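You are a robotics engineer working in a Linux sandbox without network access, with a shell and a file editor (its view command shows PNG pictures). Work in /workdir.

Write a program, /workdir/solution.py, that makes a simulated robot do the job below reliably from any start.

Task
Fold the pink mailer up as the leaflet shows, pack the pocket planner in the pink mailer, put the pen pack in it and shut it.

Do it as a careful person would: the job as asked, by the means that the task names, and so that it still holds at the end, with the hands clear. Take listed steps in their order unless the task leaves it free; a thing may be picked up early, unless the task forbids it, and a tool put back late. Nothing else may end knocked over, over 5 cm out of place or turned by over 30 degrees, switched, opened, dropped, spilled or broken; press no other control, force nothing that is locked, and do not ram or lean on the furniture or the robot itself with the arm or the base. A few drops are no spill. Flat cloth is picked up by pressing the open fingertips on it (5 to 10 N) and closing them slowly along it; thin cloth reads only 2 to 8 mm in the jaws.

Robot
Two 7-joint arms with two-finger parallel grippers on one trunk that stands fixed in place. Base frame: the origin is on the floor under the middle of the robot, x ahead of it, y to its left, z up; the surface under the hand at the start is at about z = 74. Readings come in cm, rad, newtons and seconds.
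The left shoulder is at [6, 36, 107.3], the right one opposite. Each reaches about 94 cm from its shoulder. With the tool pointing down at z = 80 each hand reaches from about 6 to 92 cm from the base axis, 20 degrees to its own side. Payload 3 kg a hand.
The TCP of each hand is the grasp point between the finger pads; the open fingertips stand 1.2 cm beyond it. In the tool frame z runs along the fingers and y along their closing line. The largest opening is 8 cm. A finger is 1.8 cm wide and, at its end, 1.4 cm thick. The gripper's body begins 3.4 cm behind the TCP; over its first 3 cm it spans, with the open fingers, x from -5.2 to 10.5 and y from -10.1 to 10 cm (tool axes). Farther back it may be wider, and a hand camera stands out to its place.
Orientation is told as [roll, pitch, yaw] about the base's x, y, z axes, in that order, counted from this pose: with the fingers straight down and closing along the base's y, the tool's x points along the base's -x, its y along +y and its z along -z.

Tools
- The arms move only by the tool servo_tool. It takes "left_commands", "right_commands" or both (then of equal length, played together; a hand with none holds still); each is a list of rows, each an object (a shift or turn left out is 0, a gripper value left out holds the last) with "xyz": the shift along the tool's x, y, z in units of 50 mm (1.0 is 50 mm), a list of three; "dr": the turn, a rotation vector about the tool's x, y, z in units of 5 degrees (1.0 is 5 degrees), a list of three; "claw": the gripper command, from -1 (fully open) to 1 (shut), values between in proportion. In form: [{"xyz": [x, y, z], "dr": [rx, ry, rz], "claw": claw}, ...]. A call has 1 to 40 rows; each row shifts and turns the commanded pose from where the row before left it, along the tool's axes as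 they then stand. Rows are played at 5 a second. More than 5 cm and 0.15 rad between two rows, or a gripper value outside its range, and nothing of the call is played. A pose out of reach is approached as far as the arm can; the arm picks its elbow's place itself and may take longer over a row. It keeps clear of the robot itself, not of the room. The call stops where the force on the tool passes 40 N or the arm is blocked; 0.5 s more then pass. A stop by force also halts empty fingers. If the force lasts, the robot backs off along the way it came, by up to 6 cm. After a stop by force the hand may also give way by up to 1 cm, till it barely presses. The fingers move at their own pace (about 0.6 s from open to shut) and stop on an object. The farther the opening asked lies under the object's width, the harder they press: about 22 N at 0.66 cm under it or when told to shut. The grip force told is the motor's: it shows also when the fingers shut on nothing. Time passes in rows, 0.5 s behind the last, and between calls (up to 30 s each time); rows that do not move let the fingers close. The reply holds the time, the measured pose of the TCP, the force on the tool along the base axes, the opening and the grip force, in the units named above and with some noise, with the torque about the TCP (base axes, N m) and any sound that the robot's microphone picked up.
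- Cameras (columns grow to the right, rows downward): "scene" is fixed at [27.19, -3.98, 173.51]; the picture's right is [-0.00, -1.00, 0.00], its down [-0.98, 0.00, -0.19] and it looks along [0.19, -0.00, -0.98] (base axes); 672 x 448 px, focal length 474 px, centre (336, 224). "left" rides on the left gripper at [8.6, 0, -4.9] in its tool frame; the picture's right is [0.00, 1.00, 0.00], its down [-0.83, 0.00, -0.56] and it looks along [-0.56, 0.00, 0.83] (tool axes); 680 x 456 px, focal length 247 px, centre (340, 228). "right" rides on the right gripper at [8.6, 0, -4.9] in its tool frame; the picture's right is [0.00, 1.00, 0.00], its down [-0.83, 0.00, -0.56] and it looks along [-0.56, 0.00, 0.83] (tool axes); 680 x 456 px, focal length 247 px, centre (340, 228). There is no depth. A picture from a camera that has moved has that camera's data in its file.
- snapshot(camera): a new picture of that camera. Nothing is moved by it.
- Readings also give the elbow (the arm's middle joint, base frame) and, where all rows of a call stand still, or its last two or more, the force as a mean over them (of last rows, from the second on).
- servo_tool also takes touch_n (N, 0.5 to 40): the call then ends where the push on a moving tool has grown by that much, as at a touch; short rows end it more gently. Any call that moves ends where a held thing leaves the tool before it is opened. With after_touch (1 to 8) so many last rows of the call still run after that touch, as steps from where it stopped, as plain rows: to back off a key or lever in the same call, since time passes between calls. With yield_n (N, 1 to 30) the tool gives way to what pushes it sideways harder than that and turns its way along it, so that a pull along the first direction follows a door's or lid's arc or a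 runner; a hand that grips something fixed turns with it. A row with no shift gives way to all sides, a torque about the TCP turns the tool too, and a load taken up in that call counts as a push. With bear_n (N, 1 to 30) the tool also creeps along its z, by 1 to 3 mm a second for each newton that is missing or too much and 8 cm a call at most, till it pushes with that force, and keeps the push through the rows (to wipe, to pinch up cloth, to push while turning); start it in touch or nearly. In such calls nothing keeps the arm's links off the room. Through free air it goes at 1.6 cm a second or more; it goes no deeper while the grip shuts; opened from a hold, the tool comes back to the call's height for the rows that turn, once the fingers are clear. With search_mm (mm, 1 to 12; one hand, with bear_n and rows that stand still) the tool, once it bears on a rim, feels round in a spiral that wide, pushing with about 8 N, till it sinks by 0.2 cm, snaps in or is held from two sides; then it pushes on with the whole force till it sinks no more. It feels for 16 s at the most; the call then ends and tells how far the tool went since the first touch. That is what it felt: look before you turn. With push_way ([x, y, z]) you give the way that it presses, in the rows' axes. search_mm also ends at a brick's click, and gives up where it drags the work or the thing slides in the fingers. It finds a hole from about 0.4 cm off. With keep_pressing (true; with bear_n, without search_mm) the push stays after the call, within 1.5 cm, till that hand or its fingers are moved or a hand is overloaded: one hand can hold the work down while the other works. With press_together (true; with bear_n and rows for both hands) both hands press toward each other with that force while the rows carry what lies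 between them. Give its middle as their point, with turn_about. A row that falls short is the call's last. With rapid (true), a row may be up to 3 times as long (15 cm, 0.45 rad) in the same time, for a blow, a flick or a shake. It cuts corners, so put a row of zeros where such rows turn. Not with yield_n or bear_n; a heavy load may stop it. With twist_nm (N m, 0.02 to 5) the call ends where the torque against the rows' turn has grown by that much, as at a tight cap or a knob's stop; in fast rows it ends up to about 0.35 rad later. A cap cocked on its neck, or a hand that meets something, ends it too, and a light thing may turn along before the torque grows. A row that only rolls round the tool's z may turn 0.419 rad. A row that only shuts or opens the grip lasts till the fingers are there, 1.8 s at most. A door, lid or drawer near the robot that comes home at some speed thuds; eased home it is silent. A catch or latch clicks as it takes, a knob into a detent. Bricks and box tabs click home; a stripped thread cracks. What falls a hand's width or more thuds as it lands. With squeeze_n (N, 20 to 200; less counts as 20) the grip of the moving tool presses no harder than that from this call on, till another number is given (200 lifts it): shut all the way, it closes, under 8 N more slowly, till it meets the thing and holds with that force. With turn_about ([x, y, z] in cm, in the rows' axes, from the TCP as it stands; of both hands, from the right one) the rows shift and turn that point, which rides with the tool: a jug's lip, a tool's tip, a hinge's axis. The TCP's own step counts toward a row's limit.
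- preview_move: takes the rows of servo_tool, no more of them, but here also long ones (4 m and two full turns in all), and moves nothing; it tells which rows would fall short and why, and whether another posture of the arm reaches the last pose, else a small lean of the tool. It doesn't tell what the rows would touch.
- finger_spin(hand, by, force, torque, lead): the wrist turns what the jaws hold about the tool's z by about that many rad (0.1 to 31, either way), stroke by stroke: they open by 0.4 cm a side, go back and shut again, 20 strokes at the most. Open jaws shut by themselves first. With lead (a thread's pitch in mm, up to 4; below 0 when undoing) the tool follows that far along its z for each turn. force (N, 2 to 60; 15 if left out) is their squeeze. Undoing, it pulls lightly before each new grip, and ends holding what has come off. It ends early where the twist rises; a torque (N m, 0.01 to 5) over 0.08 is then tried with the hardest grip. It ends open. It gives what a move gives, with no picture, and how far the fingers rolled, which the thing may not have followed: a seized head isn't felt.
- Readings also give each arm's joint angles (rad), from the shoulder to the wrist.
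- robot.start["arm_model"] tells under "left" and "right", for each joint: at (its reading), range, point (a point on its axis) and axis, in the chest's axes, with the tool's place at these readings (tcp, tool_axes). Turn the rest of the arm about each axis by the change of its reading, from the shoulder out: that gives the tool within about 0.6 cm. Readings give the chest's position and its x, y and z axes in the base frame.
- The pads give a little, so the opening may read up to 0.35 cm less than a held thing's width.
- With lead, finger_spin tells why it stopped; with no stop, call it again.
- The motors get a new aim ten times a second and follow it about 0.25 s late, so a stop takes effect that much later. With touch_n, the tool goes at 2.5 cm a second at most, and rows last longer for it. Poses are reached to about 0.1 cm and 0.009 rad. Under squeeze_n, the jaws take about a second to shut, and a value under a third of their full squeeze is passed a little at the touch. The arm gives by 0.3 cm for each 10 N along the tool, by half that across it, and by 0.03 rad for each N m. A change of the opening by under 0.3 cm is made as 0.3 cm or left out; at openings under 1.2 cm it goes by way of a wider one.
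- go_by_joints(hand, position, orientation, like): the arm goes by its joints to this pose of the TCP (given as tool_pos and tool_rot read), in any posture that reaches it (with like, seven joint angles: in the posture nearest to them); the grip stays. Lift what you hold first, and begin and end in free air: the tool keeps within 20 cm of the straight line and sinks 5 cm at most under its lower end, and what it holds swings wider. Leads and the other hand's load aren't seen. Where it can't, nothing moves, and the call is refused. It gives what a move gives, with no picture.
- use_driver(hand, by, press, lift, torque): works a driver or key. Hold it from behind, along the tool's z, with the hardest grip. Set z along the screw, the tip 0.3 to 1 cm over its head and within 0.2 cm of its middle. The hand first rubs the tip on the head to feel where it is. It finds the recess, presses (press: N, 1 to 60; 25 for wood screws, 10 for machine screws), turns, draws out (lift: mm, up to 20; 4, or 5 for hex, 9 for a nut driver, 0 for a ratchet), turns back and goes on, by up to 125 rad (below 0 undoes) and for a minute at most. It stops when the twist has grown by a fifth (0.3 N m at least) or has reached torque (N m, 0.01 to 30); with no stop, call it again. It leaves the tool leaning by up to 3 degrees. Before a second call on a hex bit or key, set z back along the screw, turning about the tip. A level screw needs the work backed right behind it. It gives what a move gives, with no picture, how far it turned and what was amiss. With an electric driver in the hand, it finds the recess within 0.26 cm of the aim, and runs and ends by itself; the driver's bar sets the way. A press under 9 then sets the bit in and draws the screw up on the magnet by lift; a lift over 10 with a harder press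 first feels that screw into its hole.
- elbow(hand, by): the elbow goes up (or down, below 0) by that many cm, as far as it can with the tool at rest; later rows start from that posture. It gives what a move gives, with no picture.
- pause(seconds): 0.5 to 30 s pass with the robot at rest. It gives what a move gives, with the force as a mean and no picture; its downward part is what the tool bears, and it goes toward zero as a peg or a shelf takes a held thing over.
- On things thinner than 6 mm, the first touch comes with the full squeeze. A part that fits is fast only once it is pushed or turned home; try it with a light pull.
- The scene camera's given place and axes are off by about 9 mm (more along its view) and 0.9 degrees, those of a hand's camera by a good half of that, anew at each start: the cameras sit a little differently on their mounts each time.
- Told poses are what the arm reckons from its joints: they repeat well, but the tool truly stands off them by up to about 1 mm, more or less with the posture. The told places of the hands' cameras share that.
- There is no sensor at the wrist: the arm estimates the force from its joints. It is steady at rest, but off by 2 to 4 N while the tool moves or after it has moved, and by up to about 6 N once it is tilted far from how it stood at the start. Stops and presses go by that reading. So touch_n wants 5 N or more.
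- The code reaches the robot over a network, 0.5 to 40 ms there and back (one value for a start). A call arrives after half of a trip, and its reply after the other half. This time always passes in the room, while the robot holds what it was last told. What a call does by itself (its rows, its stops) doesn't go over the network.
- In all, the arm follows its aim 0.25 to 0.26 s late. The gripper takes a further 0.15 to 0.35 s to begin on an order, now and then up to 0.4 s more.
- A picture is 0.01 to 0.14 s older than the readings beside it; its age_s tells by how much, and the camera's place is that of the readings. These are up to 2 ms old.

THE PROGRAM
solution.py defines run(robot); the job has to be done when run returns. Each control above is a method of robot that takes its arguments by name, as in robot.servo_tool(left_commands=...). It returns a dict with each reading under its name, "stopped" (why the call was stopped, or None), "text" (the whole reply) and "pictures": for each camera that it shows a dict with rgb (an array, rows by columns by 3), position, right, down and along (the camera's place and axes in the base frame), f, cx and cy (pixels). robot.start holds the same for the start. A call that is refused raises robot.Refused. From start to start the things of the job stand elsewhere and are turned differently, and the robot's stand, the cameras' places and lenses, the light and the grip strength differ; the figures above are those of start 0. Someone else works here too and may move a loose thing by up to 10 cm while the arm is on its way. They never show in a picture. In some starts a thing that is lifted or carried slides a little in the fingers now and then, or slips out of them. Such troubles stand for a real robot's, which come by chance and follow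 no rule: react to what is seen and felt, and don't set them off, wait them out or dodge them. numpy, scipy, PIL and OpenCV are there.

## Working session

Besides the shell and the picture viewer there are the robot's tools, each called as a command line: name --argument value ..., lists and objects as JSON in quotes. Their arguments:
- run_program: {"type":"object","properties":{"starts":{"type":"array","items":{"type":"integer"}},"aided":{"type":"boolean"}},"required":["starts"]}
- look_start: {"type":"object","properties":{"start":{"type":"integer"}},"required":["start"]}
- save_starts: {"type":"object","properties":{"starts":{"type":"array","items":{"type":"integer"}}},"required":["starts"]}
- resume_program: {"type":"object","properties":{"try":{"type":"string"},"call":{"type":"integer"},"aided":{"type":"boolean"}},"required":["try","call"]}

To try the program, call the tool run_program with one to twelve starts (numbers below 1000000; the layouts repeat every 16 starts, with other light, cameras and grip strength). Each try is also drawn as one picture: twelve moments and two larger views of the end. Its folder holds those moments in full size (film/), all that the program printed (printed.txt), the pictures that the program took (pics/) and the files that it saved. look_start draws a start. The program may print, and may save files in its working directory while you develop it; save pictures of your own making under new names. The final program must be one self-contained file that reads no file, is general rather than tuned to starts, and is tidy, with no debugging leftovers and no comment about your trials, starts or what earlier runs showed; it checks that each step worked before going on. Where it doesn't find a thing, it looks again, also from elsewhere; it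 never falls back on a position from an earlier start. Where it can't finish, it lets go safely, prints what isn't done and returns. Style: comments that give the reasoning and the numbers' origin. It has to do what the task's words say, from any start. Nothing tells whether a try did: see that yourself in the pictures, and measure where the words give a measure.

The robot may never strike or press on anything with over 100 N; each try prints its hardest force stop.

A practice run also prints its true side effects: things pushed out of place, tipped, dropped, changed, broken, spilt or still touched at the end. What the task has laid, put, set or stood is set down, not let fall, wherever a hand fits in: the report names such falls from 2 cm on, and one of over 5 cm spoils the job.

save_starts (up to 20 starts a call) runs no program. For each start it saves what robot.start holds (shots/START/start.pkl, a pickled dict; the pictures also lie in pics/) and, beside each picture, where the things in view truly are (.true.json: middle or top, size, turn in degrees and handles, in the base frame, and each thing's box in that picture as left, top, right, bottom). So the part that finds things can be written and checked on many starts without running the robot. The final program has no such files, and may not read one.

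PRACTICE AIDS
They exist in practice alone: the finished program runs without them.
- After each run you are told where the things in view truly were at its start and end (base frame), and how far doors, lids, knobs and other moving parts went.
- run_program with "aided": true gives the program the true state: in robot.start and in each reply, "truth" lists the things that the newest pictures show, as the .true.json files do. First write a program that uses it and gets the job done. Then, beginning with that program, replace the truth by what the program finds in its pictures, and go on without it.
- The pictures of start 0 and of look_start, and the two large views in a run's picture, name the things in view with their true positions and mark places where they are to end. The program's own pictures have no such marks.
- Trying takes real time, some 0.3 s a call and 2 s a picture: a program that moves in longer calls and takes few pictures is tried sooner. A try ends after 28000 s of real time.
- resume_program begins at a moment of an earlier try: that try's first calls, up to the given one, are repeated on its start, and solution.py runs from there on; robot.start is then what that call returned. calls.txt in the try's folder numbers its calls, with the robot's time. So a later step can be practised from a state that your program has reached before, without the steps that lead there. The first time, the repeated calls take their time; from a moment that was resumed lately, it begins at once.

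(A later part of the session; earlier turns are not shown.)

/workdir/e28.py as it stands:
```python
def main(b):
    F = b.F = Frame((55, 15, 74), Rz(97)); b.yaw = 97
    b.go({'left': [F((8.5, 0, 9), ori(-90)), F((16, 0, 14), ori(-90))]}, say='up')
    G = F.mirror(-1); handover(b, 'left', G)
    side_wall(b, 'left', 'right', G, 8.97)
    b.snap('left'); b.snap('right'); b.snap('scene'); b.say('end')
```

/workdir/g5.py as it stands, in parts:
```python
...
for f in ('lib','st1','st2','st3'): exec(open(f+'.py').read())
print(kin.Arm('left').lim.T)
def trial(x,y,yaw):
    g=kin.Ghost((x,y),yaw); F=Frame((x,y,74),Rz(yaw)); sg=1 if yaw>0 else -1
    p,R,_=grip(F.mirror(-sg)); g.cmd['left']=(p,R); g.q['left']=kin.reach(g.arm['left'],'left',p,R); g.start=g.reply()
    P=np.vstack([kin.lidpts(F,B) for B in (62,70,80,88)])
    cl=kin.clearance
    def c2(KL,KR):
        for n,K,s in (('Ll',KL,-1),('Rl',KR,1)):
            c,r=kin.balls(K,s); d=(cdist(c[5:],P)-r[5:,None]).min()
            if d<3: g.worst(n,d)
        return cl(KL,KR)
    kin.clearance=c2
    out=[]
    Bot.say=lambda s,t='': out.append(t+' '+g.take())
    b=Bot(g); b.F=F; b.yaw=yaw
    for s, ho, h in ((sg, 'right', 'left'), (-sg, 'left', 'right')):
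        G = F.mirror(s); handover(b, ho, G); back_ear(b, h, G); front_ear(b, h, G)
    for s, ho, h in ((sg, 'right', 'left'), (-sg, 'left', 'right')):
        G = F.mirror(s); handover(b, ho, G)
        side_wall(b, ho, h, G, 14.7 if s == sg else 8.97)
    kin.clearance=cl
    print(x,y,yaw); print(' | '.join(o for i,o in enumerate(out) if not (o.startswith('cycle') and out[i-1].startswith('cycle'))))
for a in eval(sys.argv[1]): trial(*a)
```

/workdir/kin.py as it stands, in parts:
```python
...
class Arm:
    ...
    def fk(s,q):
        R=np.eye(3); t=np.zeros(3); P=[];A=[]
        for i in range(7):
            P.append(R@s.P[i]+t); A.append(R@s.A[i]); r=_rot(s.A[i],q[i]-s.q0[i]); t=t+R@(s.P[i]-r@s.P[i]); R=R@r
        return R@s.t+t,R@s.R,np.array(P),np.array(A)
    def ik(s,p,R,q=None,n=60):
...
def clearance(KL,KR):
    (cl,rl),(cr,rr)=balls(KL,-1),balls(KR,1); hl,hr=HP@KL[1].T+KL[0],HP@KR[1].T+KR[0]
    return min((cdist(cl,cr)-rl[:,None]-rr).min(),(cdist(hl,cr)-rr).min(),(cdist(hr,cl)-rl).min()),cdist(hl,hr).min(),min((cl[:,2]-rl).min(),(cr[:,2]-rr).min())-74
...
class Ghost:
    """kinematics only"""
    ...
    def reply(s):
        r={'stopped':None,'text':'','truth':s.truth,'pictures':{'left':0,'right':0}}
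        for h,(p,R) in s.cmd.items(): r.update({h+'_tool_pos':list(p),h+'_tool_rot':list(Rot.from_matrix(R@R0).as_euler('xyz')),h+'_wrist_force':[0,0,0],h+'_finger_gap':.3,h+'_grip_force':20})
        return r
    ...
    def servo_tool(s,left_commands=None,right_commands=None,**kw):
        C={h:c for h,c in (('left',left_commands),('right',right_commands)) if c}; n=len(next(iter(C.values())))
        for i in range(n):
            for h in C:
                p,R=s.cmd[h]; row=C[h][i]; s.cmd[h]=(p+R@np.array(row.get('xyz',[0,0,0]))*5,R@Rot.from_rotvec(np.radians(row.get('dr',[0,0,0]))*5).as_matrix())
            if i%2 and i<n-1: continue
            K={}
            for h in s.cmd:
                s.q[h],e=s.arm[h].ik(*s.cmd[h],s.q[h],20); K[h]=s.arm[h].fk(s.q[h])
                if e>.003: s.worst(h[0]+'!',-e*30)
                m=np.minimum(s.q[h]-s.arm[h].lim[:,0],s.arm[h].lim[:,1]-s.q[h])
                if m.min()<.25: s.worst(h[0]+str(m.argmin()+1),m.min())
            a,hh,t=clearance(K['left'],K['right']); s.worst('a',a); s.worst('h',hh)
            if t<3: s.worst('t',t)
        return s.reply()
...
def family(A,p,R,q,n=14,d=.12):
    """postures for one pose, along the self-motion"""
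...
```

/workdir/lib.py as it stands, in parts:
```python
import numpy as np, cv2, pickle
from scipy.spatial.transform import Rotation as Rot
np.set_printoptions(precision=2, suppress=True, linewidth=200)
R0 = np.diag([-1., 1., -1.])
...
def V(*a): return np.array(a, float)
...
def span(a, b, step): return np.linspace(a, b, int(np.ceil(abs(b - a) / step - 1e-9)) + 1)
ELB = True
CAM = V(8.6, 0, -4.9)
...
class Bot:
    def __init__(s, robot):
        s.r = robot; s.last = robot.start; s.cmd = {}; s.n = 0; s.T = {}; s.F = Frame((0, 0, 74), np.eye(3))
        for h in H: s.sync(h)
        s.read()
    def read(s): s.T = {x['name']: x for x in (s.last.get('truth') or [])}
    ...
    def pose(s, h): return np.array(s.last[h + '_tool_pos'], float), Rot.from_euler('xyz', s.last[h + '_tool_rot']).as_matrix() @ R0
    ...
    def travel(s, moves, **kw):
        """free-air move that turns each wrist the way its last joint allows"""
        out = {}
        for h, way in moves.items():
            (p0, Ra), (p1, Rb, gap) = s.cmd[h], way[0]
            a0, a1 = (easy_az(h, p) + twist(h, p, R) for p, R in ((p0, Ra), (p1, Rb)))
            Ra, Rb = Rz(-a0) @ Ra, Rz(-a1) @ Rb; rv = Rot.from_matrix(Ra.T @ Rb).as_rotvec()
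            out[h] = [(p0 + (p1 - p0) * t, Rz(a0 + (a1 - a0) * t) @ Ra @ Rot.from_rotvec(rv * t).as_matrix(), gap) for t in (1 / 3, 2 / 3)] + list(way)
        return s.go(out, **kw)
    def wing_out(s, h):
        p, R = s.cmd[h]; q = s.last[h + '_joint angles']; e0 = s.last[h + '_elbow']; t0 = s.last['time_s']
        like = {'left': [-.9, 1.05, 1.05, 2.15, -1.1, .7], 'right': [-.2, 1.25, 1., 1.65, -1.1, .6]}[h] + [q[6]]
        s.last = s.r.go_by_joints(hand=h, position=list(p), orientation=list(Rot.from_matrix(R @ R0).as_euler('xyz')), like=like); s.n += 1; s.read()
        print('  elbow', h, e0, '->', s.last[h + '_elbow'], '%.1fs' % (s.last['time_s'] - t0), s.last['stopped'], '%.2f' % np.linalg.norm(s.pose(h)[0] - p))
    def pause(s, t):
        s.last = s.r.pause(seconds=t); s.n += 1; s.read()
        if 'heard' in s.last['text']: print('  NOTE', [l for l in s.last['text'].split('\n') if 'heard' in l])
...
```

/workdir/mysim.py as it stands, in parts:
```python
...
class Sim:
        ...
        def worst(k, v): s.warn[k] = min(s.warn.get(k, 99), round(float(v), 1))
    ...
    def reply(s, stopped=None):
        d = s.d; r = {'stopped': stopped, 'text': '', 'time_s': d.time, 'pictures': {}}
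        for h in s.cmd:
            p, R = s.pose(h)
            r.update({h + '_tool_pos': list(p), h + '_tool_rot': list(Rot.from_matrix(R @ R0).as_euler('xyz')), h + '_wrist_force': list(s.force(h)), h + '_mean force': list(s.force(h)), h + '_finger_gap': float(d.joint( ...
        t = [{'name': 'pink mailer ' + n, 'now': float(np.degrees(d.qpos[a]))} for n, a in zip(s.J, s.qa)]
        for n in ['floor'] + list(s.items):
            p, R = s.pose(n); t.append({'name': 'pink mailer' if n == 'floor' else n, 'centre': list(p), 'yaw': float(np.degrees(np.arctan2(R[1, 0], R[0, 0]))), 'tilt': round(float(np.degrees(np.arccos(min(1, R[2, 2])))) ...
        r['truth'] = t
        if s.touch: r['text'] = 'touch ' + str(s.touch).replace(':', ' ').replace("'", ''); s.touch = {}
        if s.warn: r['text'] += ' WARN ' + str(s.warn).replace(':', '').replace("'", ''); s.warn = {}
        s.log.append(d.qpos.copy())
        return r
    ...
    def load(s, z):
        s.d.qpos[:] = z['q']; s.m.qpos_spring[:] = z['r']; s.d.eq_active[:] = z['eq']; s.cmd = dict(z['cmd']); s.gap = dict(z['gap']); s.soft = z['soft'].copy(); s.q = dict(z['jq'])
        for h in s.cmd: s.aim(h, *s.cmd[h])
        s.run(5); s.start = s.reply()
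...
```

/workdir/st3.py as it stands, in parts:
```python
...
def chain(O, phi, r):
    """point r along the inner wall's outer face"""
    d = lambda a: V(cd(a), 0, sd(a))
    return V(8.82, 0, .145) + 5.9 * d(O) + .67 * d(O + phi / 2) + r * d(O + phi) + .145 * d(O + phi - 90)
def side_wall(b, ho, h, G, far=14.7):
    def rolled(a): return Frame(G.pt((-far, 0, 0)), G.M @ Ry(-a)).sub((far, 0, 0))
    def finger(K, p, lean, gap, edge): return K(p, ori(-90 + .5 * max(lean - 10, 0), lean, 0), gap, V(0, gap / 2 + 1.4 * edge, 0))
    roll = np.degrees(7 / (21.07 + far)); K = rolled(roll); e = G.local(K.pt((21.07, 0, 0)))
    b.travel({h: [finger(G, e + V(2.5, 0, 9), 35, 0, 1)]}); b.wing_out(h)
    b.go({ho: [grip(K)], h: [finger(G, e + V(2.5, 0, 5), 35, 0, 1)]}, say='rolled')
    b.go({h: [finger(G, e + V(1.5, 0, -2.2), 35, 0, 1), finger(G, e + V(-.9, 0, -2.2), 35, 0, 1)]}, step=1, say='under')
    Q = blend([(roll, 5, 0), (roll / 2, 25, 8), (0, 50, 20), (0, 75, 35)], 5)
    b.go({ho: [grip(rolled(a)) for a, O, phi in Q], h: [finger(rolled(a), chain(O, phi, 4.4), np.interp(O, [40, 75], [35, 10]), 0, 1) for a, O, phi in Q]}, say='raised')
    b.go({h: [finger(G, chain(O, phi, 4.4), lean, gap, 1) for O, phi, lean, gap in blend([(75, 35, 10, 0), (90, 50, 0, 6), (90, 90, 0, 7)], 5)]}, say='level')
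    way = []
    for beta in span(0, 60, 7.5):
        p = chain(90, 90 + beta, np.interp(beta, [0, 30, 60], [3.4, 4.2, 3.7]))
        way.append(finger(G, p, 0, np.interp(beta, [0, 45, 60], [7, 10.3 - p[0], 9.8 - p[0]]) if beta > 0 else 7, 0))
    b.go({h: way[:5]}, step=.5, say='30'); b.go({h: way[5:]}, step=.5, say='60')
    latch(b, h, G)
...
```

```bash
cd /workdir; python - <<'E'
s=open('lib.py').read()
i=s.index("    def wing_out(s, h):"); j=s.index("    def pause(s, t):")
s=s[:i]+'''    def chain(s, h, q):
        m = s.model[h]; R, t = np.array(s.last.get('chest axes', np.eye(3))).T, np.array(s.last.get('chest position', (0, 0, 107.3)))
        for i, (a, p) in enumerate(zip(np.array(m['axis']), np.array(m['point']))):
            if i == 3: elbow = t + R @ p
            r = Rot.from_rotvec(a * (q[i] - m['at'][i])).as_matrix(); t = t + R @ (p - r @ p); R = R @ r
        return t + R @ m['tcp'], R @ np.array(m['tool_axes']).T, elbow
    def wing_out(s, h, y=None):
        if y is None: y = {'left': 58, 'right': -36}[h]
        p, R = s.cmd[h]; q = V(*s.last[h + '_joint angles']); e0 = s.last[h + '_elbow']; t0 = s.last['time_s']
        lo, hi = np.array(s.model[h]['range']).T + V(.25, -.25)[:, None]
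        def misfit(x):
            t, M, e = s.chain(h, x)
            return np.r_[t - p, 30 * Rot.from_matrix(M @ R.T).as_rotvec(), .05 * (e[1] - y), .05 * (x - q)]
        like = least_squares(misfit, np.clip(q, lo, hi), bounds=(lo, hi), max_nfev=40).x
        s.last = s.r.go_by_joints(hand=h, position=list(p), orientation=list(Rot.from_matrix(R @ R0).as_euler('xyz')), like=list(like)); s.n += 1; s.read()
        if ELB: print('  elbow', h, V(*e0), '->', V(*s.last[h + '_elbow']), '%.1fs' % (s.last['time_s'] - t0), s.last['stopped'], '%.2f' % np.linalg.norm(s.pose(h)[0] - p))
'''+s[j:]
s=s.replace("import numpy as np, cv2, pickle\n","import numpy as np, cv2, pickle\nfrom scipy.optimize import least_squares\n")
s=s.replace("s.r = robot; s.last = robot.start;","s.r = robot; s.last = robot.start; s.model = robot.start.get('arm_model') or pickle.load(open('/workdir/shots/1/start.pkl', 'rb'))['arm_model'];")
open('lib.py','w').write(s)
s=open('kin.py').read()
s=s.replace("h+'_grip_force':20})","h+'_grip_force':20,h+'_joint angles':list(s.q[h]),h+'_elbow':list(s.arm[h].fk(s.q[h])[2][3]),'time_s':0})")
s=s.replace("            a,hh,t=clearance(K['left'],K['right']); s.worst('a',a)","            s.worst('e',K['right'][2][3][1])\n            a,hh,t=clearance(K['left'],K['right']); s.worst('a',a)")
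s+='''
def _gbj(s,hand,position,orientation,like):
    s.q[hand],e=s.arm[hand].ik(*s.cmd[hand],np.array(like)); return s.reply()
Ghost.go_by_joints=_gbj
'''
open('kin.py','w').write(s)
s=open('mysim.py').read()
s=s.replace("h + '_grip_force': abs(","h + '_joint angles': list(s.q[h]), h + '_elbow': list(s.arm[h].fk(s.q[h])[2][3]), h + '_grip_force': abs(")
s+="Sim.go_by_joints=kin._gbj\n"
open('mysim.py','w').write(s)
E
python - <<'E'
import pickle
for i in range(16):
    s=pickle.load(open(f'/workdir/shots/{i}/start.pkl','rb'))
    print(i, s['chest position'], s['chest axes'][0], s['right_elbow'], s['left_elbow'])
print(s.keys())
E
sed -i 's/^ELB = True/ELB = False/' lib.py; time python g5.py "[(55,15,97)]" | cut -c1-3000
```

```text
0 [0.0, -0.01, 107.3] [1.0, 0.0004, 0.0] [11.91, -34.8, 139.4] [13.9, 33.41, 138.91]
1 [-0.01, 0.0, 107.29] [1.0, 0.0004, 0.0] [5.39, -35.5, 139.91] [12.4, 33.31, 139.2]
2 [-0.0, 0.02, 107.3] [1.0, 0.0004, 0.0] [0.4, -35.7, 139.48] [16.69, 33.0, 138.01]
3 [0.01, -0.01, 107.3] [1.0, 0.0004, 0.0] [22.1, -32.3, 135.5] [14.51, 35.09, 138.78]
4 [0.01, -0.02, 107.29] [1.0, 0.0, 0.0] [9.21, -34.4, 139.81] [16.1, 33.98, 138.3]
5 [0.0, -0.01, 107.28] [1.0, 0.0004, 0.0] [15.5, -35.7, 138.59] [21.1, 32.48, 136.01]
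6 [0.0, 0.01, 107.31] [1.0, 0.0, 0.0] [8.09, -34.71, 139.9] [16.81, 34.18, 138.12]
7 [-0.01, 0.0, 107.28] [1.0, 0.0004, 0.0] [10.81, -34.61, 139.58] [14.1, 35.29, 138.91]
8 [0.0, 0.01, 107.29] [1.0, 0.0004, 0.0] [15.91, -35.19, 138.41] [20.91, 31.9, 136.09]
9 [-0.01, 0.02, 107.28] [1.0, 0.0004, 0.0] [4.29, -35.2, 139.9] [5.89, 34.79, 139.92]
10 [-0.0, 0.0, 107.31] [1.0, 0.0004, 0.0] [13.1, -36.11, 139.18] [15.19, 31.32, 138.29]
11 [-0.02, -0.01, 107.29] [1.0, 0.0004, 0.0] [7.4, -35.19, 139.91] [23.89, 29.8, 133.91]
12 [-0.0, -0.01, 107.31] [1.0, 0.0004, 0.0] [9.39, -35.3, 139.81] [7.29, 34.78, 139.9]
13 [0.01, 0.01, 107.29] [1.0, 0.0004, 0.0] [14.4, -34.5, 138.81] [13.39, 33.41, 139.01]
14 [-0.0, 0.0, 107.29] [1.0, 0.0004, 0.0] [6.9, -34.8, 139.91] [9.51, 33.99, 139.7]
15 [0.0, -0.01, 107.3] [1.0, 0.0004, 0.0] [-0.82, -34.5, 139.19] [12.31, 30.9, 138.89]
dict_keys(['stopped', 'text', 'time_s', 'left_tool_pos', 'left_tool_rot', 'left_wrist_force', 'left_torque', 'left_finger_gap', 'left_grip_force', 'left_joint angles', 'left_elbow', 'right_tool_pos', 'right_tool_rot', 'right_wrist_force', 'right_torque', 'right_finger_gap', 'right_grip_force', 'right_joint angles', 'right_elbow', 'chest position', 'chest axes', 'pictures', 'arm_model'])
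[[-2.86 -1.73 -2.86  0.55 -2.86 -0.58 -3.65]
 [ 2.86  1.73  2.86  3.04  2.86  3.12  2.08]]
55 15 97
handed e:-35.3 Ll:1.6 a:9.4 h:5.4 Rl:1.7 | fork e:-29.5 Rl:1.7 a:22.2 h:16 | be1 e:-29.5 Rl:1.7 a:8.6 h:2.3 Ll:2.3 | be1 back e:-29.5 Ll:2.5 Rl:1.7 a:9.3 h:3 | be2 e:-29.5 Rl:1.7 a:10 h:3.6 Ll:3 | be back e:-29.5 Ll:3 Rl:1.7 a:10 h:3.6 | fe e:-29.5 Rl:1.7 a:9 h:3.1 Ll:2.8 | fe back e:-29.5 Ll:2.8 Rl:1.7 a:9 h:3.1 | handed e:-39 Rl:1.7 a:12.6 h:5.4 Ll:2.6 | fork e:-45.7 Ll:2.6 a:21.4 h:16 | be1 e:-32.4 Ll:2.6 a:8.6 h:2.3 Rl:1.7 | be1 back e:-30.3 Ll:2.6 Rl:1.8 a:9.3 h:3 | be2 e:-30.5 Ll:2.6 a:10 h:3.6 Rl:1.9 | be back e:-28.9 Ll:2.6 Rl:1.9 a:10 h:3.6 | fe e:-28.7 Ll:2.6 a:9 h:3.1 Rl:0.9 | fe back e:-28.3 Ll:2.6 Rl:0.9 a:9 h:3.1 | handed e:-34.5 Ll:2.6 a:12.6 h:5.4 Rl:1.7 | rolled e:-34.2 Rl:1.7 a:23.5 h:20.1 | under e:-34.2 a:27.5 h:20.5 | raised e:-33.9 a:9.7 h:6.6 Rl:1.7 | level e:-29.4 Rl:1.7 a:7.2 h:2.4 | 30 e:-29.4 Rl:1.7 a:6.4 h:1.7 Ll:1.8 | 60 e:-29.4 Ll:1.2 Rl:1.7 a:6.8 h:1.8 | near e:-29.4 Ll:0.7 Rl:1.7 a:7.3 h:1.7 | press e:-29.4 Ll:-0.1 Rl:1.7 a:7.7 h:1.9 | unload e:-29.4 Ll:0.1 Rl:1.7 a:7.8 h:1.9 | flush e:-29.4 Ll:1.2 Rl:1.7 a:8.4 h:2.3 | seat e:-29.4 Ll:1 Rl:1.7 a:9.5 h:3.2 | rock2 e:-29.4 Ll:0.5 Rl:1.7 a:9.4 h:2.7 | unload e:-29.4 Ll:1 Rl:1.7 a:8.1 h:2.1 | press e:-29.4 Ll:-0.1 Rl:1.7 a:8.2 h:2.1 | unload e:-29.4 Ll:0.1 Rl:1.7 a:7.8 h:1.9 | flush e:-29.4 Ll:1.2 Rl:1.7 a:8.4 h:2.3 | seat e:-29.4 Ll:1 Rl:1.7 a:9.5 h:3.2 | rock2 e:-29.4 Ll:0.5 Rl:1.7 a:9.4 h:2.7 | unload e:-29.4 Ll:1 Rl:1.7 a:8.1 h:2.1 | press e:-29.4 Ll:-0.1 Rl:1.7 a:8.2 h:2.1 | unload e:-29.4 Ll:0.1 Rl:1.7 a:7.8 h:1.9 | flush e:-29.4 Ll:1.2 Rl:1.7 a:8.4 h:2.3 | seat e:-29.4 Ll:1 Rl:1.7 a:9.5 h:3.2 | rock2 e:-29.4 Ll:0.5 Rl:1.7 a:9.4 h:2.7 | unload e:-29.4 Ll:1 Rl:1.7 a:8.1 h:2.1 | press e:-29.4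 Ll:-0.1 Rl:1.7 a:8.2 h:2.1 | unload e:-29.4 Ll:0.1 Rl:1.7 a:7.8 h:1.9 | flush e:-29.4 Ll:1.2 Rl:1.7 a:8.4 h:2.3 | seat e:-29.4 Ll:1 Rl:1.7 a:9.5 h:3.2 | rock2 e:-29.4 Ll:0.5 Rl:1.7 a:9.4 h:2.7 | unload e:-29.4 Ll:1 Rl:1.7 a:8.1 h:2.1 | up e:-29.4 Ll:2.9 Rl:1.7 a:7 h:2 | handed e:-38.9 Rl:1.7 a:12.6 h:5.4 Ll:2.5 | rolled e:-52.7 Ll:2.5 a:23.5 h:20.1 | under e:-36.6 a:27.7 h:20.8 | raised e:-32.8 a:9.7 h:6.6 Ll:2.5 | level e:-23.1 Ll:2.5 a:7.2 h:2.4 | 30 e:-20.2 Ll:2.5 a:6.4 h:1.7 Rl:1.1 | 60 e:-19.2 Ll:2.5 Rl:-0 a:6.8 h:1.8 | near e:-19.1 Ll:2.5 Rl:-0.8 a:7.3 h:1.7 | press e:-18.8 Ll:2.5 Rl:-2.1 a:7.7 h:1.9 | unload e:-19.2 Ll:2.5 Rl:-1.8 a:7.8 h:1.9 | flush e:-19.8 Ll:2.5 Rl:-0.7 a:8.4 h:2.3 | seat e:-19.7 Ll:2.5 Rl:-1.4 a:9.5 h:3.2 | rock2 e:-19.3 Ll:2.5 Rl:-1.8 a:9.4 h:2.7 | unload e:-19.1 Ll:2.5 Rl:-0.8 a:8.1 h:2.1 | press e:-19 Ll:2.5 Rl:-2.1 a:8.2 h:2.1 | unload e:-19.2 Ll:2.5 Rl:-1.8 a:7.8 h:1.9 | flush e:-19.8 Ll:2.5 Rl:-0.7 a:8.4 h:2.3 | seat e:-19.7 Ll:2.5 Rl:-1.4 a:9.5 h:3.2 | rock2 e:-19.3 Ll:2.5 Rl:-1.8 a:9.4 h:2.7 | unload e:-19.1 Ll:2.5 Rl:-0.8 a:8.1 h:2.1 | press e:-19 Ll:2.5 Rl:-2.1 a:8.2 h:2.1 | unload e:-19.2 Ll:2.5 Rl:-1.8 a:7.8 h:1.9 | flush e:-19.8 Ll:2.5 Rl:-0.7 a:8.4 h:2.3 | seat e:-19.7 Ll:2.5 Rl:-1.4 a:9.5 h:3.2 | rock2 e:-19.3 Ll:2.5 Rl:-1.8 a:9.4 h:2
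real	0m2.584s
user	0m2.497s
sys	0m0.159s
```

```bash
cd /workdir; cat v/rect.py | head -30; python - <<'E'
import pickle,numpy as np,cv2
ims=[]
for i in range(16):
    s=pickle.load(open(f'/workdir/shots/{i}/start.pkl','rb')); p=s['pictures']['scene']
    xs=np.arange(110,10,-.4); ys=np.arange(-10,-80,-.4); X,Y=np.meshgrid(xs,ys,indexing='ij')
    D=np.stack([X,Y,X*0+74],-1)-np.array(p['position'])
    z=D@np.array(p['along']); u=p['cx']+p['f']*(D@np.array(p['right']))/z; v=p['cy']+p['f']*(D@np.array(p['down']))/z
    im=cv2.remap(p['rgb'],u.astype('f'),v.astype('f'),cv2.INTER_LINEAR)[...,::-1].copy()
    for y in (-40,-50,-60):
        c=int((-10-y)/.4); im[::6,c]=(0,0,255)
    cv2.putText(im,str(i),(3,15),0,.5,(0,0,255),2); ims.append(im)
cv2.imwrite('v/a.png',np.vstack([np.hstack(ims[:8]),np.hstack(ims[8:])]))
E
```

```text
import pickle,cv2,numpy as np,sys
def rect(p,c,yaw,z,x0,x1,y0,y1,s):
    a=np.radians(yaw)
    X,Y=np.meshgrid(np.arange(x0,x1,1/s),np.arange(y1,y0,-1/s))
    P=np.stack([c[0]+X*np.cos(a)-Y*np.sin(a),c[1]+X*np.sin(a)+Y*np.cos(a),np.full_like(X,z)],-1)-p['position']
    d=P@p['along']
    u=p['cx']+p['f']*(P@p['right'])/d-.5; v=p['cy']+p['f']*(P@p['down'])/d-.5
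    return cv2.remap(p['rgb'],u.astype('f'),v.astype('f'),cv2.INTER_CUBIC)
def grid(im,x0,x1,y0,y1,s):
    im=im.copy()
    for x in range(int(x0),int(x1)+1):
        for y in range(int(y0),int(y1)+1):
            cv2.circle(im,(int((x-x0)*s),int((y1-y)*s)),2 if x%5==0 and y%5==0 else 0,(0,0,255),-1)
    return im
if __name__=='__main__':
    p=pickle.load(open('runs/002_start0/top1.pkl','rb'))
    b=(-25,25,-15,30,28)
    cv2.imwrite('v/a.png',grid(rect(p,(50.2,11.2),143,74.2,*b),*b)[...,::-1])
```

View /workdir/v/a.png

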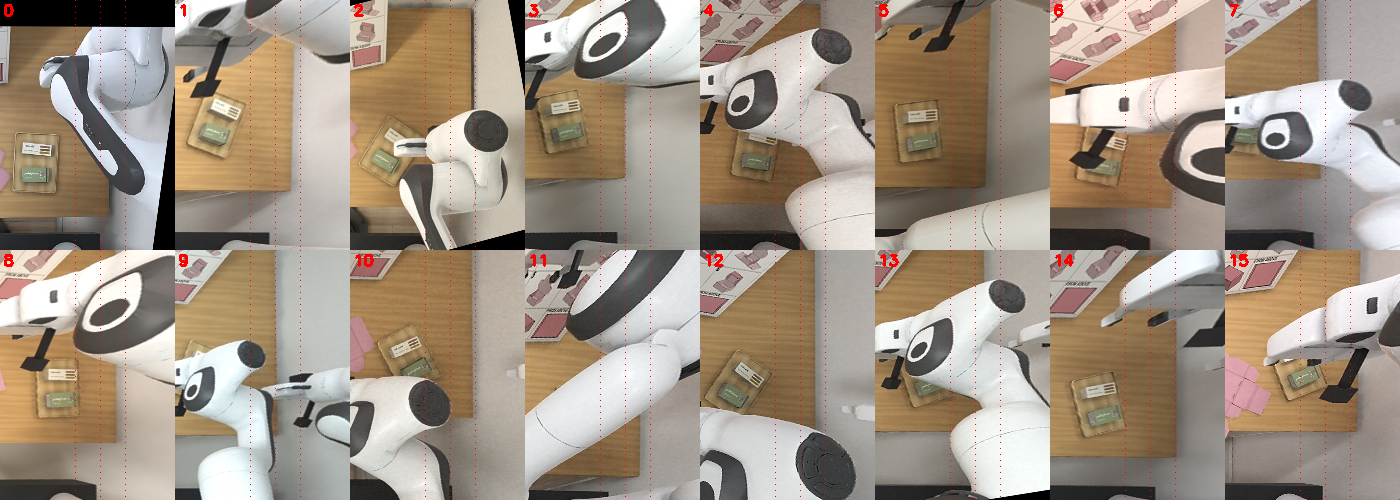

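```bash
cd /workdir; python - <<'E'
s=open('lib.py').read()
s=s.replace("def wing_out(s, h, y=None):","def wing_out(s, h, y=None, touching=False):").replace("'right': -36}","'right': -38}")
s=s.replace("        s.last = s.r.go_by_joints(hand=h, position=list(p), orientation=list(Rot.from_matrix(R @ R0).as_euler('xyz')), like=list(like)); s.n += 1; s.read()",
"""        if touching: s.last = s.r.elbow(hand=h, by=float(s.chain(h, like)[2][2] - e0[2]))
        else: s.last = s.r.go_by_joints(hand=h, position=list(p), orientation=list(Rot.from_matrix(R @ R0).as_euler('xyz')), like=list(like))
        s.n += 1; s.read()""")
s=s.replace("""            a0, a1 = (easy_az""","""            need = -39 + .7 * ((p0 - 21 * Ra[:, 2])[1] - min((p - 21 * R[:, 2])[1] for p, R, _ in way))
            if h == 'right' and s.last['right_elbow'][1] < need - 1: s.wing_out(h, need)
            a0, a1 = (easy_az""")
open('lib.py','w').write(s)
s=open('st3.py').read()
s=s.replace("""say='level')
""","""say='level')
    if h == 'right': b.wing_out(h, touching=True)
""")
open('st3.py','w').write(s)
s=open('kin.py').read()
s+='''
def _elbow2(s,hand,by):
    A=s.arm[hand]; z=A.fk(s.q[hand])[2][3][2]+by; sg=1 if hand=='left' else -1
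    fam=family(A,*s.cmd[hand],s.q[hand],30,.03); E=np.array([A.fk(r)[2][3] for r in fam]); t=E[np.argmax(E[:,2]),1]
    s.q[hand]=fam[np.argmin(abs(E[:,2]-z)+100*(sg*(E[:,1]-t)<0))]; return s.reply()
Ghost.elbow=_elbow2
'''
open('kin.py','w').write(s)
s=open('mysim.py').read()
s+="Sim.elbow=kin._elbow2\n"
open('mysim.py','w').write(s)
s=open('g5.py').read()
s=s.replace("if not (o.startswith('cycle') and out[i-1].startswith('cycle'))","if o.split()[0] in 'handed fork be1 be2 fe rolled raised level 60 near up'.split() or out[i-1].startswith('near')").replace("print(kin.Arm('left').lim.T)\n","")
open('g5.py','w').write(s)
E
python g5.py "[(55,15,97),(48,15,97),(63,15,97)]" | cut -c1-3000
sed -i 's/^ELB = False/ELB = True/' lib.py; sed -i "s/    G = F.mirror(-1); handover/    b.wing_out('right', -31, True); G = F.mirror(-1); handover/" e28.py; cat lib.py st1.py st2.py st3.py e28.py > solution.py
```

```text
55 15 97
handed e:-36.4 Ll:1.6 a:10.5 h:5.4 Rl:2.4 | fork e:-31.1 Rl:2.4 a:22.2 h:16 | be1 e:-31.1 Rl:2.4 a:8.6 h:2.3 Ll:2.3 | be1 back e:-31.1 Ll:2.5 Rl:2.4 a:9.3 h:3 | be2 e:-31.1 Rl:2.4 a:10 h:3.6 Ll:3 | fe e:-31.1 Rl:2.4 a:9 h:3.1 Ll:2.8 | fe back e:-31.1 Ll:2.8 Rl:2.4 a:9 h:3.1 | handed e:-41.1 Rl:2.4 a:12.6 h:5.4 Ll:2.6 | fork e:-40.5 Ll:2.6 a:22.1 h:16 | be1 e:-33.6 Ll:2.6 a:8.6 h:2.3 Rl:1.9 | be1 back e:-31.6 Ll:2.6 Rl:2 a:9.3 h:3 | be2 e:-31.7 Ll:2.6 a:10 h:3.6 Rl:2.1 | fe e:-29.8 Ll:2.6 a:9 h:3.1 Rl:1.2 | fe back e:-29.4 Ll:2.6 Rl:1.2 a:9 h:3.1 | handed e:-36.4 Ll:2.6 a:12.6 h:5.4 Rl:2.4 | rolled e:-35.7 Rl:2.4 a:23.5 h:20.1 | raised e:-35.4 a:9.7 h:6.6 Rl:2.4 | level e:-31 Rl:2.4 a:7.2 h:2.4 | 60 e:-31 Ll:1.2 Rl:2.4 a:6.8 h:1.8 | near e:-31 Ll:0.7 Rl:2.4 a:7.3 h:1.7 | press e:-31 Ll:-0.1 Rl:2.4 a:7.7 h:1.9 | up e:-31 Ll:2.9 Rl:2.4 a:7 h:2 | handed e:-41.1 Rl:2.4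 a:12.6 h:5.4 Ll:2.5 | rolled e:-42.7 Ll:2.5 a:23.5 h:20.1 | raised e:-34.3 a:9.7 h:6.6 Ll:2.5 | level e:-23.9 Ll:2.5 a:7.2 h:2.4 | 60 e:-33.4 Ll:2.5 a:6.8 h:1.8 | near e:-33.3 Ll:2.5 a:7.3 h:1.7 Rl:2.7 | press e:-33.1 Ll:2.5 Rl:2.1 a:7.7 h:1.9 | up e:-40.9 Ll:2.5 a:7 h:2
48 15 97
handed e:-36.2 Ll:1.9 a:8.9 h:5.4 Rl:2.7 | fork e:-30.3 Rl:2.7 a:20.1 h:16 l4:0.2 | be1 e:-30.3 Rl:2.7 a:8.6 h:2.3 Ll:1.2 | be1 back e:-30.3 Ll:1.3 Rl:2.7 a:9.3 h:3 | be2 e:-30.3 Rl:2.7 a:10 h:3.6 Ll:1.2 | fe e:-30.3 Rl:2.7 a:9 h:3.1 Ll:1.2 | fe back e:-30.3 Ll:1.2 Rl:2.7 a:9 h:3.1 | handed e:-40.9 Rl:2.7 a:12.6 h:5.4 Ll:2.5 | fork e:-40.5 Ll:2.5 a:21 h:16 | be1 e:-33.8 Ll:2.5 a:8.6 h:2.3 Rl:1.8 | be1 back e:-30.5 Ll:2.5 Rl:1.9 a:9.3 h:3 | be2 e:-30.6 Ll:2.5 a:10 h:3.6 Rl:2.3 | fe e:-29.2 Ll:2.5 a:9 h:3.1 Rl:1.7 | fe back e:-28.5 Ll:2.5 Rl:1.7 a:9 h:3.1 | handed e:-36.2 Ll:2.5 a:12.6 h:5.4 Rl:2.7 | rolled e:-35.6 Rl:2.7 a:23.5 h:20.1 | raised e:-35.2 a:9.7 h:6.6 Rl:2.7 | level e:-30.3 Rl:2.7 a:7.2 h:2.4 | 60 l1:0.2 e:-30.3 Ll:2.1 Rl:2.7 a:6.8 h:1.8 | near l1:0.2 e:-30.3 Ll:1.7 Rl:2.7 a:7.3 h:1.7 | press l1:0.1 e:-30.3 Ll:1.2 Rl:2.7 a:7.7 h:1.9 | up e:-30.3 Rl:2.7 a:7 h:2 | handed e:-40.8 Rl:2.7 a:10.4 h:5.4 l1:0.1 Ll:1.9 | rolled l1:0.1 e:-40.6 Ll:1.9 a:16.4 h:20.1 | raised e:-34.7 a:3.8 h:6.6 l1:0.1 Ll:1.9 | level l1:0.1 e:-24.1 Ll:1.9 a:3.5 h:2.4 | 60 l1:0.1 e:-33.3 Ll:1.9 a:3 h:1.8 | near l1:0.1 e:-33.3 Ll:1.9 a:3.1 h:1.7 | press l1:0.1 e:-33 Ll:1.9 a:3.1 h:1.9 | up l1:0.1 e:-41.1 Ll:1.9 a:3.7 h:2
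63 15 97
handed e:-35.9 Ll:1.4 a:10.8 h:5.4 Rl:2.1 | fork e:-30.4 Rl:2.1 a:22.2 h:16 | be1 e:-30.4 Rl:2.1 a:8.6 h:2.3 Ll:2.3 | be1 back e:-30.4 Ll:2.5 Rl:2.1 a:9.3 h:3.1 | be2 e:-30.4 Rl:2.1 a:10 h:3.6 Ll:2.6 | fe e:-30.4 Rl:2.1 a:9 h:3.1 Ll:1.8 | fe back e:-30.4 Ll:1.8 Rl:2.1 a:9 h:3.1 | handed e:-41.3 Rl:2.1 a:12.6 h:5.4 Ll:2.5 | fork e:-41.5 Ll:2.5 a:22.2 h:16 | be1 e:-33.4 Ll:2.5 a:8.6 h:2.3 Rl:1.8 | be1 back e:-31.8 Ll:2.5 Rl:2 a:9.3 h:3 | be2 e:-31.9 Ll:2.5 a:10 h:3.6 Rl:1.7 | fe e:-28.7 Ll:2.5 a:9 h:3.1 Rl:0.3 | fe back e:-29.2 Ll:2.5 Rl:0.3 a:9 h:3.1 | handed e:-35.8 Ll:2.5 a:12.6 h:5.4 Rl:2.1 | rolled e:-34.4 Rl:2.1 a:23.5 h:20.1 | raised e:-34.1 a:9.7 h:6.6 Rl:2.1 | level e:-30.3 Rl:2.1 a:7.2 h:2.4 | 60 e:-30.3 Ll:0.6 Rl:2.1 a:6.8 h:1.8 | near e:-30.3 Ll:-0.1 Rl:2.1 a:7.3 h:1.7 | press e:-30.3 Ll:-1 Rl:2.1 a:7.7 h:1.9 | up e:-30.3 Ll:2.6 Rl:2.1 a:7 h:2 | handed e:-41.2 Rl:2.1 a:12.6 h:5.4 Ll:2.5 | rolled e:-43.6 Ll:2.5 a:23.5 h:20.1 | raised e:-34.1 a:9.7 h:6.6 Ll:2.4 | level e:-23.8 Ll:2.4 a:7.2 h:2.4 | 60 e:-31.5 Ll:2.4 Rl:2.2 a:6.8 h:1.8 | near e:-31.4 Ll:2.4 Rl:1.6 a:7.3 h:1.7 | press e:-31.2 Ll:2.4 Rl:0.7 a:7.7 h:1.9 | up e:-39.2 Ll:2.4 a:7 h:2
```

resume_program --try "060_start1" --call 123 --aided true

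```text
start 1: the program ran to its end; ended at 440 s after 48 calls; force stops 0; side effects: order box front is still touched; picture: runs/062_start1/film.png
truly, at the start (base frame, cm): pink mailer middle [54.0, 7.7, 74.1], turned 6.0 degrees; pocket planner middle [54.4, -24.8, 75.2], turned -108.0 degrees; pink mailer inside top [54.0, 8.1, 74.3], turned 6.0 degrees; pen pack middle [63.6, -28.1, 75.2], turned -113.0 degrees; pink mailer back wall middle [53.1, 16.1, 74.1], turned to -0.0 degrees (shut 90.0, open 0.0); pink mailer lid middle [52.2, 24.2, 74.1], turned to -0.0 degrees (shut 90.0, open 0.0); pink mailer left back ear middle [42.3, 14.7, 74.1], turned to 0.0 degrees (shut 90.0, open 0.0); pink mailer right back ear middle [63.9, 17.1, 74.1], turned to 0.0 degrees (shut 90.0, open 0.0); pink mailer left lid wing middle [42.4, 23.2, 74.1], turned to 0.0 degrees (shut 90.0, open 0.0); pink mailer right lid wing middle [62.0, 25.3, 74.1], turned to 0.0 degrees (shut 90.0, open 0.0); pink mailer left outer wall middle [42.3, 6.4, 74.1], turned to -0.0 degrees (shut 90.0, open 0.0); pink mailer tuck flap middle [51.3, 32.0, 74.1], turned to -0.0 degrees (shut 90.0, open 0.0); pink mailer right outer wall middle [65.8, 9.1, 74.1], turned to -0.0 degrees (shut 90.0, open 0.0); pink mailer left wall top middle [39.0, 6.1, 74.1], turned to 0.0 degrees (shut 90.0, open 0.0); pink mailer front wall middle [54.9, -0.5, 74.1], turned to 0.0 degrees (shut 90.0, open 0.0); pink mailer right wall top middle [69.0, 9.4, 74.1], turned to 0.0 degrees (shut 90.0, open 0.0)
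truly, at the end (base frame, cm): pink mailer middle [54.9, 14.8, 74.3], turned 97.0 degrees; pocket planner middle [54.4, -24.8, 75.2], turned -108.0 degrees; pink mailer inside top [54.5, 14.8, 74.4], turned 97.0 degrees; pen pack middle [63.6, -28.1, 75.2], turned -113.0 degrees; pink mailer front wall middle [60.3, 15.5, 77.2], turned to 89.8 degrees (shut 90.0, open 0.0); pink mailer right inner wall middle [54.0, 23.0, 77.2], turned to 90.1 degrees (shut 90.0, open 0.0); pink mailer right wall top middle [53.9, 23.4, 80.1], turned to 89.2 degrees (shut 90.0, open 0.0); pink mailer right outer wall middle [53.9, 23.7, 77.1], turned to 89.5 degrees (shut 90.0, open 0.0); pink mailer right back ear middle [50.8, 23.0, 77.0], turned to 89.5 degrees (shut 90.0, open 0.0); pink mailer left lid wing middle [50.3, 4.5, 85.6], turned to -3.9 degrees (shut 90.0, open 0.0); pink mailer left wall top middle [56.4, 2.6, 79.4], turned to 55.2 degrees (shut 90.0, open 0.0); pink mailer left inner wall middle [56.0, 5.6, 80.3], turned to 60.9 degrees (shut 90.0, open 0.0); pink mailer back wall middle [49.5, 14.2, 77.2], turned to 88.6 degrees (shut 90.0, open 0.0); pink mailer left outer wall middle [56.2, 4.3, 76.8], turned to 51.9 degrees (shut 90.0, open 0.0); pink mailer right lid wing middle [48.1, 24.1, 85.3], turned to -1.1 degrees (shut 90.0, open 0.0); pink mailer lid middle [49.3, 14.3, 85.4], turned to 0.2 degrees (shut 90.0, open 0.0)
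truly, parts that move: pink mailer back wall turns from 90 (shut) to 0 (open) degrees: -0 at the start, -0 to 88.6 on the way, 88.6 at the end; pink mailer lid turns from 90 (shut) to 0 (open) degrees: -0 at the start, -0 to 0.4 on the way, 0.2 at the end; pink mailer left back ear turns from 90 (shut) to 0 (open) degrees: 0 at the start, 0 to 93.7 on the way, 89.2 at the end; pink mailer right back ear turns from 90 (shut) to 0 (open) degrees: 0 at the start, 0 to 89.5 on the way, 89.5 at the end; pink mailer left lid wing turns from 90 (shut) to 0 (open) degrees: 0 at the start, -3.9 to 0 on the way, -3.9 at the end; pink mailer right lid wing turns from 90 (shut) to 0 (open) degrees: 0 at the start, -1.2 to 0 on the way, -1.1 at the end; pink mailer left outer wall turns from 90 (shut) to 0 (open) degrees: -0 at the start, -0 to 90.4 on the way, 51.9 at the end; pink mailer tuck flap turns from 90 (shut) to 0 (open) degrees: -0 at the start, -0 to -0 on the way, -0 at the end
4 0.0 2.2] F[1 2 -0] g2.31 e[-36 110] M[-0.1 0.0 0.2] 0 t0 F=90 B=88 lf=89 rf=90 lb=90 lO=89 rO=90 rT=89 rI=90
press #33 L[5.0 -5.4 3.4] F[1 -0 -3] g0.27 e[53 122] R[-7.9 -0.1 1.5] F[-5 5 16] g2.33 e[-35 110] M[-0.1 0.0 0.1] 0 t0 F=90 B=88 lf=90 rf=90 lb=90 lO=90 rO=90 rT=89 rI=90
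unload #34 L[4.9 -5.4 3.4] F[-3 1 -0] g0.27 e[53 122] R[-8.6 -0.0 2.2] F[1 1 -1] g2.33 e[-36 111] M[-0.2 0.1 0.2] 0 t0 F=90 B=88 lf=89 rf=90 lb=90 lO=89 rO=90 rT=89 rI=90
flush #35 L[4.5 -5.3 3.4] F[-10 2 -0] g0.27 e[53 121] R[-9.5 -0.0 2.4] F[10 -1 -1] g2.48 e[-37 111] M[-0.6 0.2 0.3] 0 t1 F=90 B=88 lf=89 rf=90 lb=89 lO=89 rO=90 rT=89 rI=90
seat #36 L[4.5 -5.2 3.4] F[-11 1 -2] g0.29 e[53 122] R[-9.4 -0.0 1.7] F[6 3 18] g2.42 e[-37 110] M[-0.6 0.2 0.1] 1 t0 F=90 B=88 lf=89 rf=90 lb=89 lO=89 rO=90 rT=89 rI=90
rock2 #37 L[4.8 -5.3 3.4] F[-6 1 -2] g0.29 e[53 122] R[-9.1 -0.1 1.7] F[-2 3 21] g2.31 e[-36 110] M[-0.3 0.0 0.1] 1 t0 F=90 B=88 lf=90 rf=90 lb=90 lO=90 rO=90 rT=89 rI=90
unload #38 L[4.9 -5.4 3.4] F[-3 1 -0] g0.27 e[53 122] R[-8.4 0.0 2.2] F[1 0 0] g2.31 e[-36 110] M[-0.1 0.0 0.2] 0 t0 F=90 B=88 lf=89 rf=90 lb=90 lO=89 rO=90 rT=89 rI=90
press #39 L[5.0 -5.4 3.4] F[1 -0 -1] g0.27 e[53 122] R[-7.9 -0.1 1.5] F[-6 4 14] g2.35 e[-35 110] M[-0.1 0.0 0.2] 0 t0 F=90 B=88 lf=90 rf=90 lb=90 lO=90 rO=90 rT=89 rI=90
unload #40 L[4.9 -5.4 3.4] F[-3 1 2] g0.27 e[53 122] R[-8.6 -0.0 2.3] F[2 0 -0] g2.31 e[-36 111] M[-0.2 0.1 0.2] 0 t0 F=90 B=88 lf=89 rf=90 lb=90 lO=89 rO=90 rT=89 rI=90
flush #41 L[4.5 -5.3 3.4] F[-9 3 1] g0.27 e[53 122] R[-9.5 0.0 2.4] F[11 -2 1] g2.50 e[-37 110] M[-0.6 0.2 0.2] 0 t0 F=90 B=88 lf=89 rf=90 lb=89 lO=89 rO=90 rT=89 rI=90
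seat #42 L[4.5 -5.2 3.4] F[-10 2 -1] g0.29 e[53 122] R[-9.4 0.0 1.7] F[8 3 19] g2.42 e[-37 110] M[-0.6 0.2 0.1] 1 t0 F=90 B=88 lf=89 rf=90 lb=89 lO=89 rO=90 rT=89 rI=90
rock2 #43 L[4.8 -5.3 3.4] F[-5 0 -1] g0.29 e[53 122] R[-9.1 -0.1 1.7] F[-3 2 19] g2.31 e[-36 110] M[-0.3 0.0 0.1] 1 t0 F=90 B=88 lf=90 rf=90 lb=90 lO=90 rO=90 rT=89 rI=90
unload #44 L[4.9 -5.4 3.4] F[-2 -0 0] g0.27 e[53 122] R[-8.4 -0.0 2.2] F[2 1 -0] g2.31 e[-36 110] M[-0.1 0.0 0.2] 0 t0 F=90 B=88 lf=89 rf=90 lb=89 lO=89 rO=90 rT=89 rI=90
up #45 L[4.9 -5.4 3.4] F[-2 -1 1] g0.27 e[53 122] R[-15.9 0.0 14.0] F[0 1 -1] g2.31 e[-44 117] M[-0.1 0.1 0.3] 0 t1 F=90 B=89 lf=89 rf=90 lb=89 lO=52 rO=90 rT=89 rI=90
end #48 L[4.9 -5.4 3.4] F[-2 -1 1] g0.27 e[53 122] R[-15.9 0.0 14.0] F[0 1 -1] g2.31 e[-44 117] M[-0.2 0.1 0.3] 0 t1 F=90 B=89 rb=90 lO=52 lT=55 lI=61 rO=90 rT=89 rI=90 lW=-4
```

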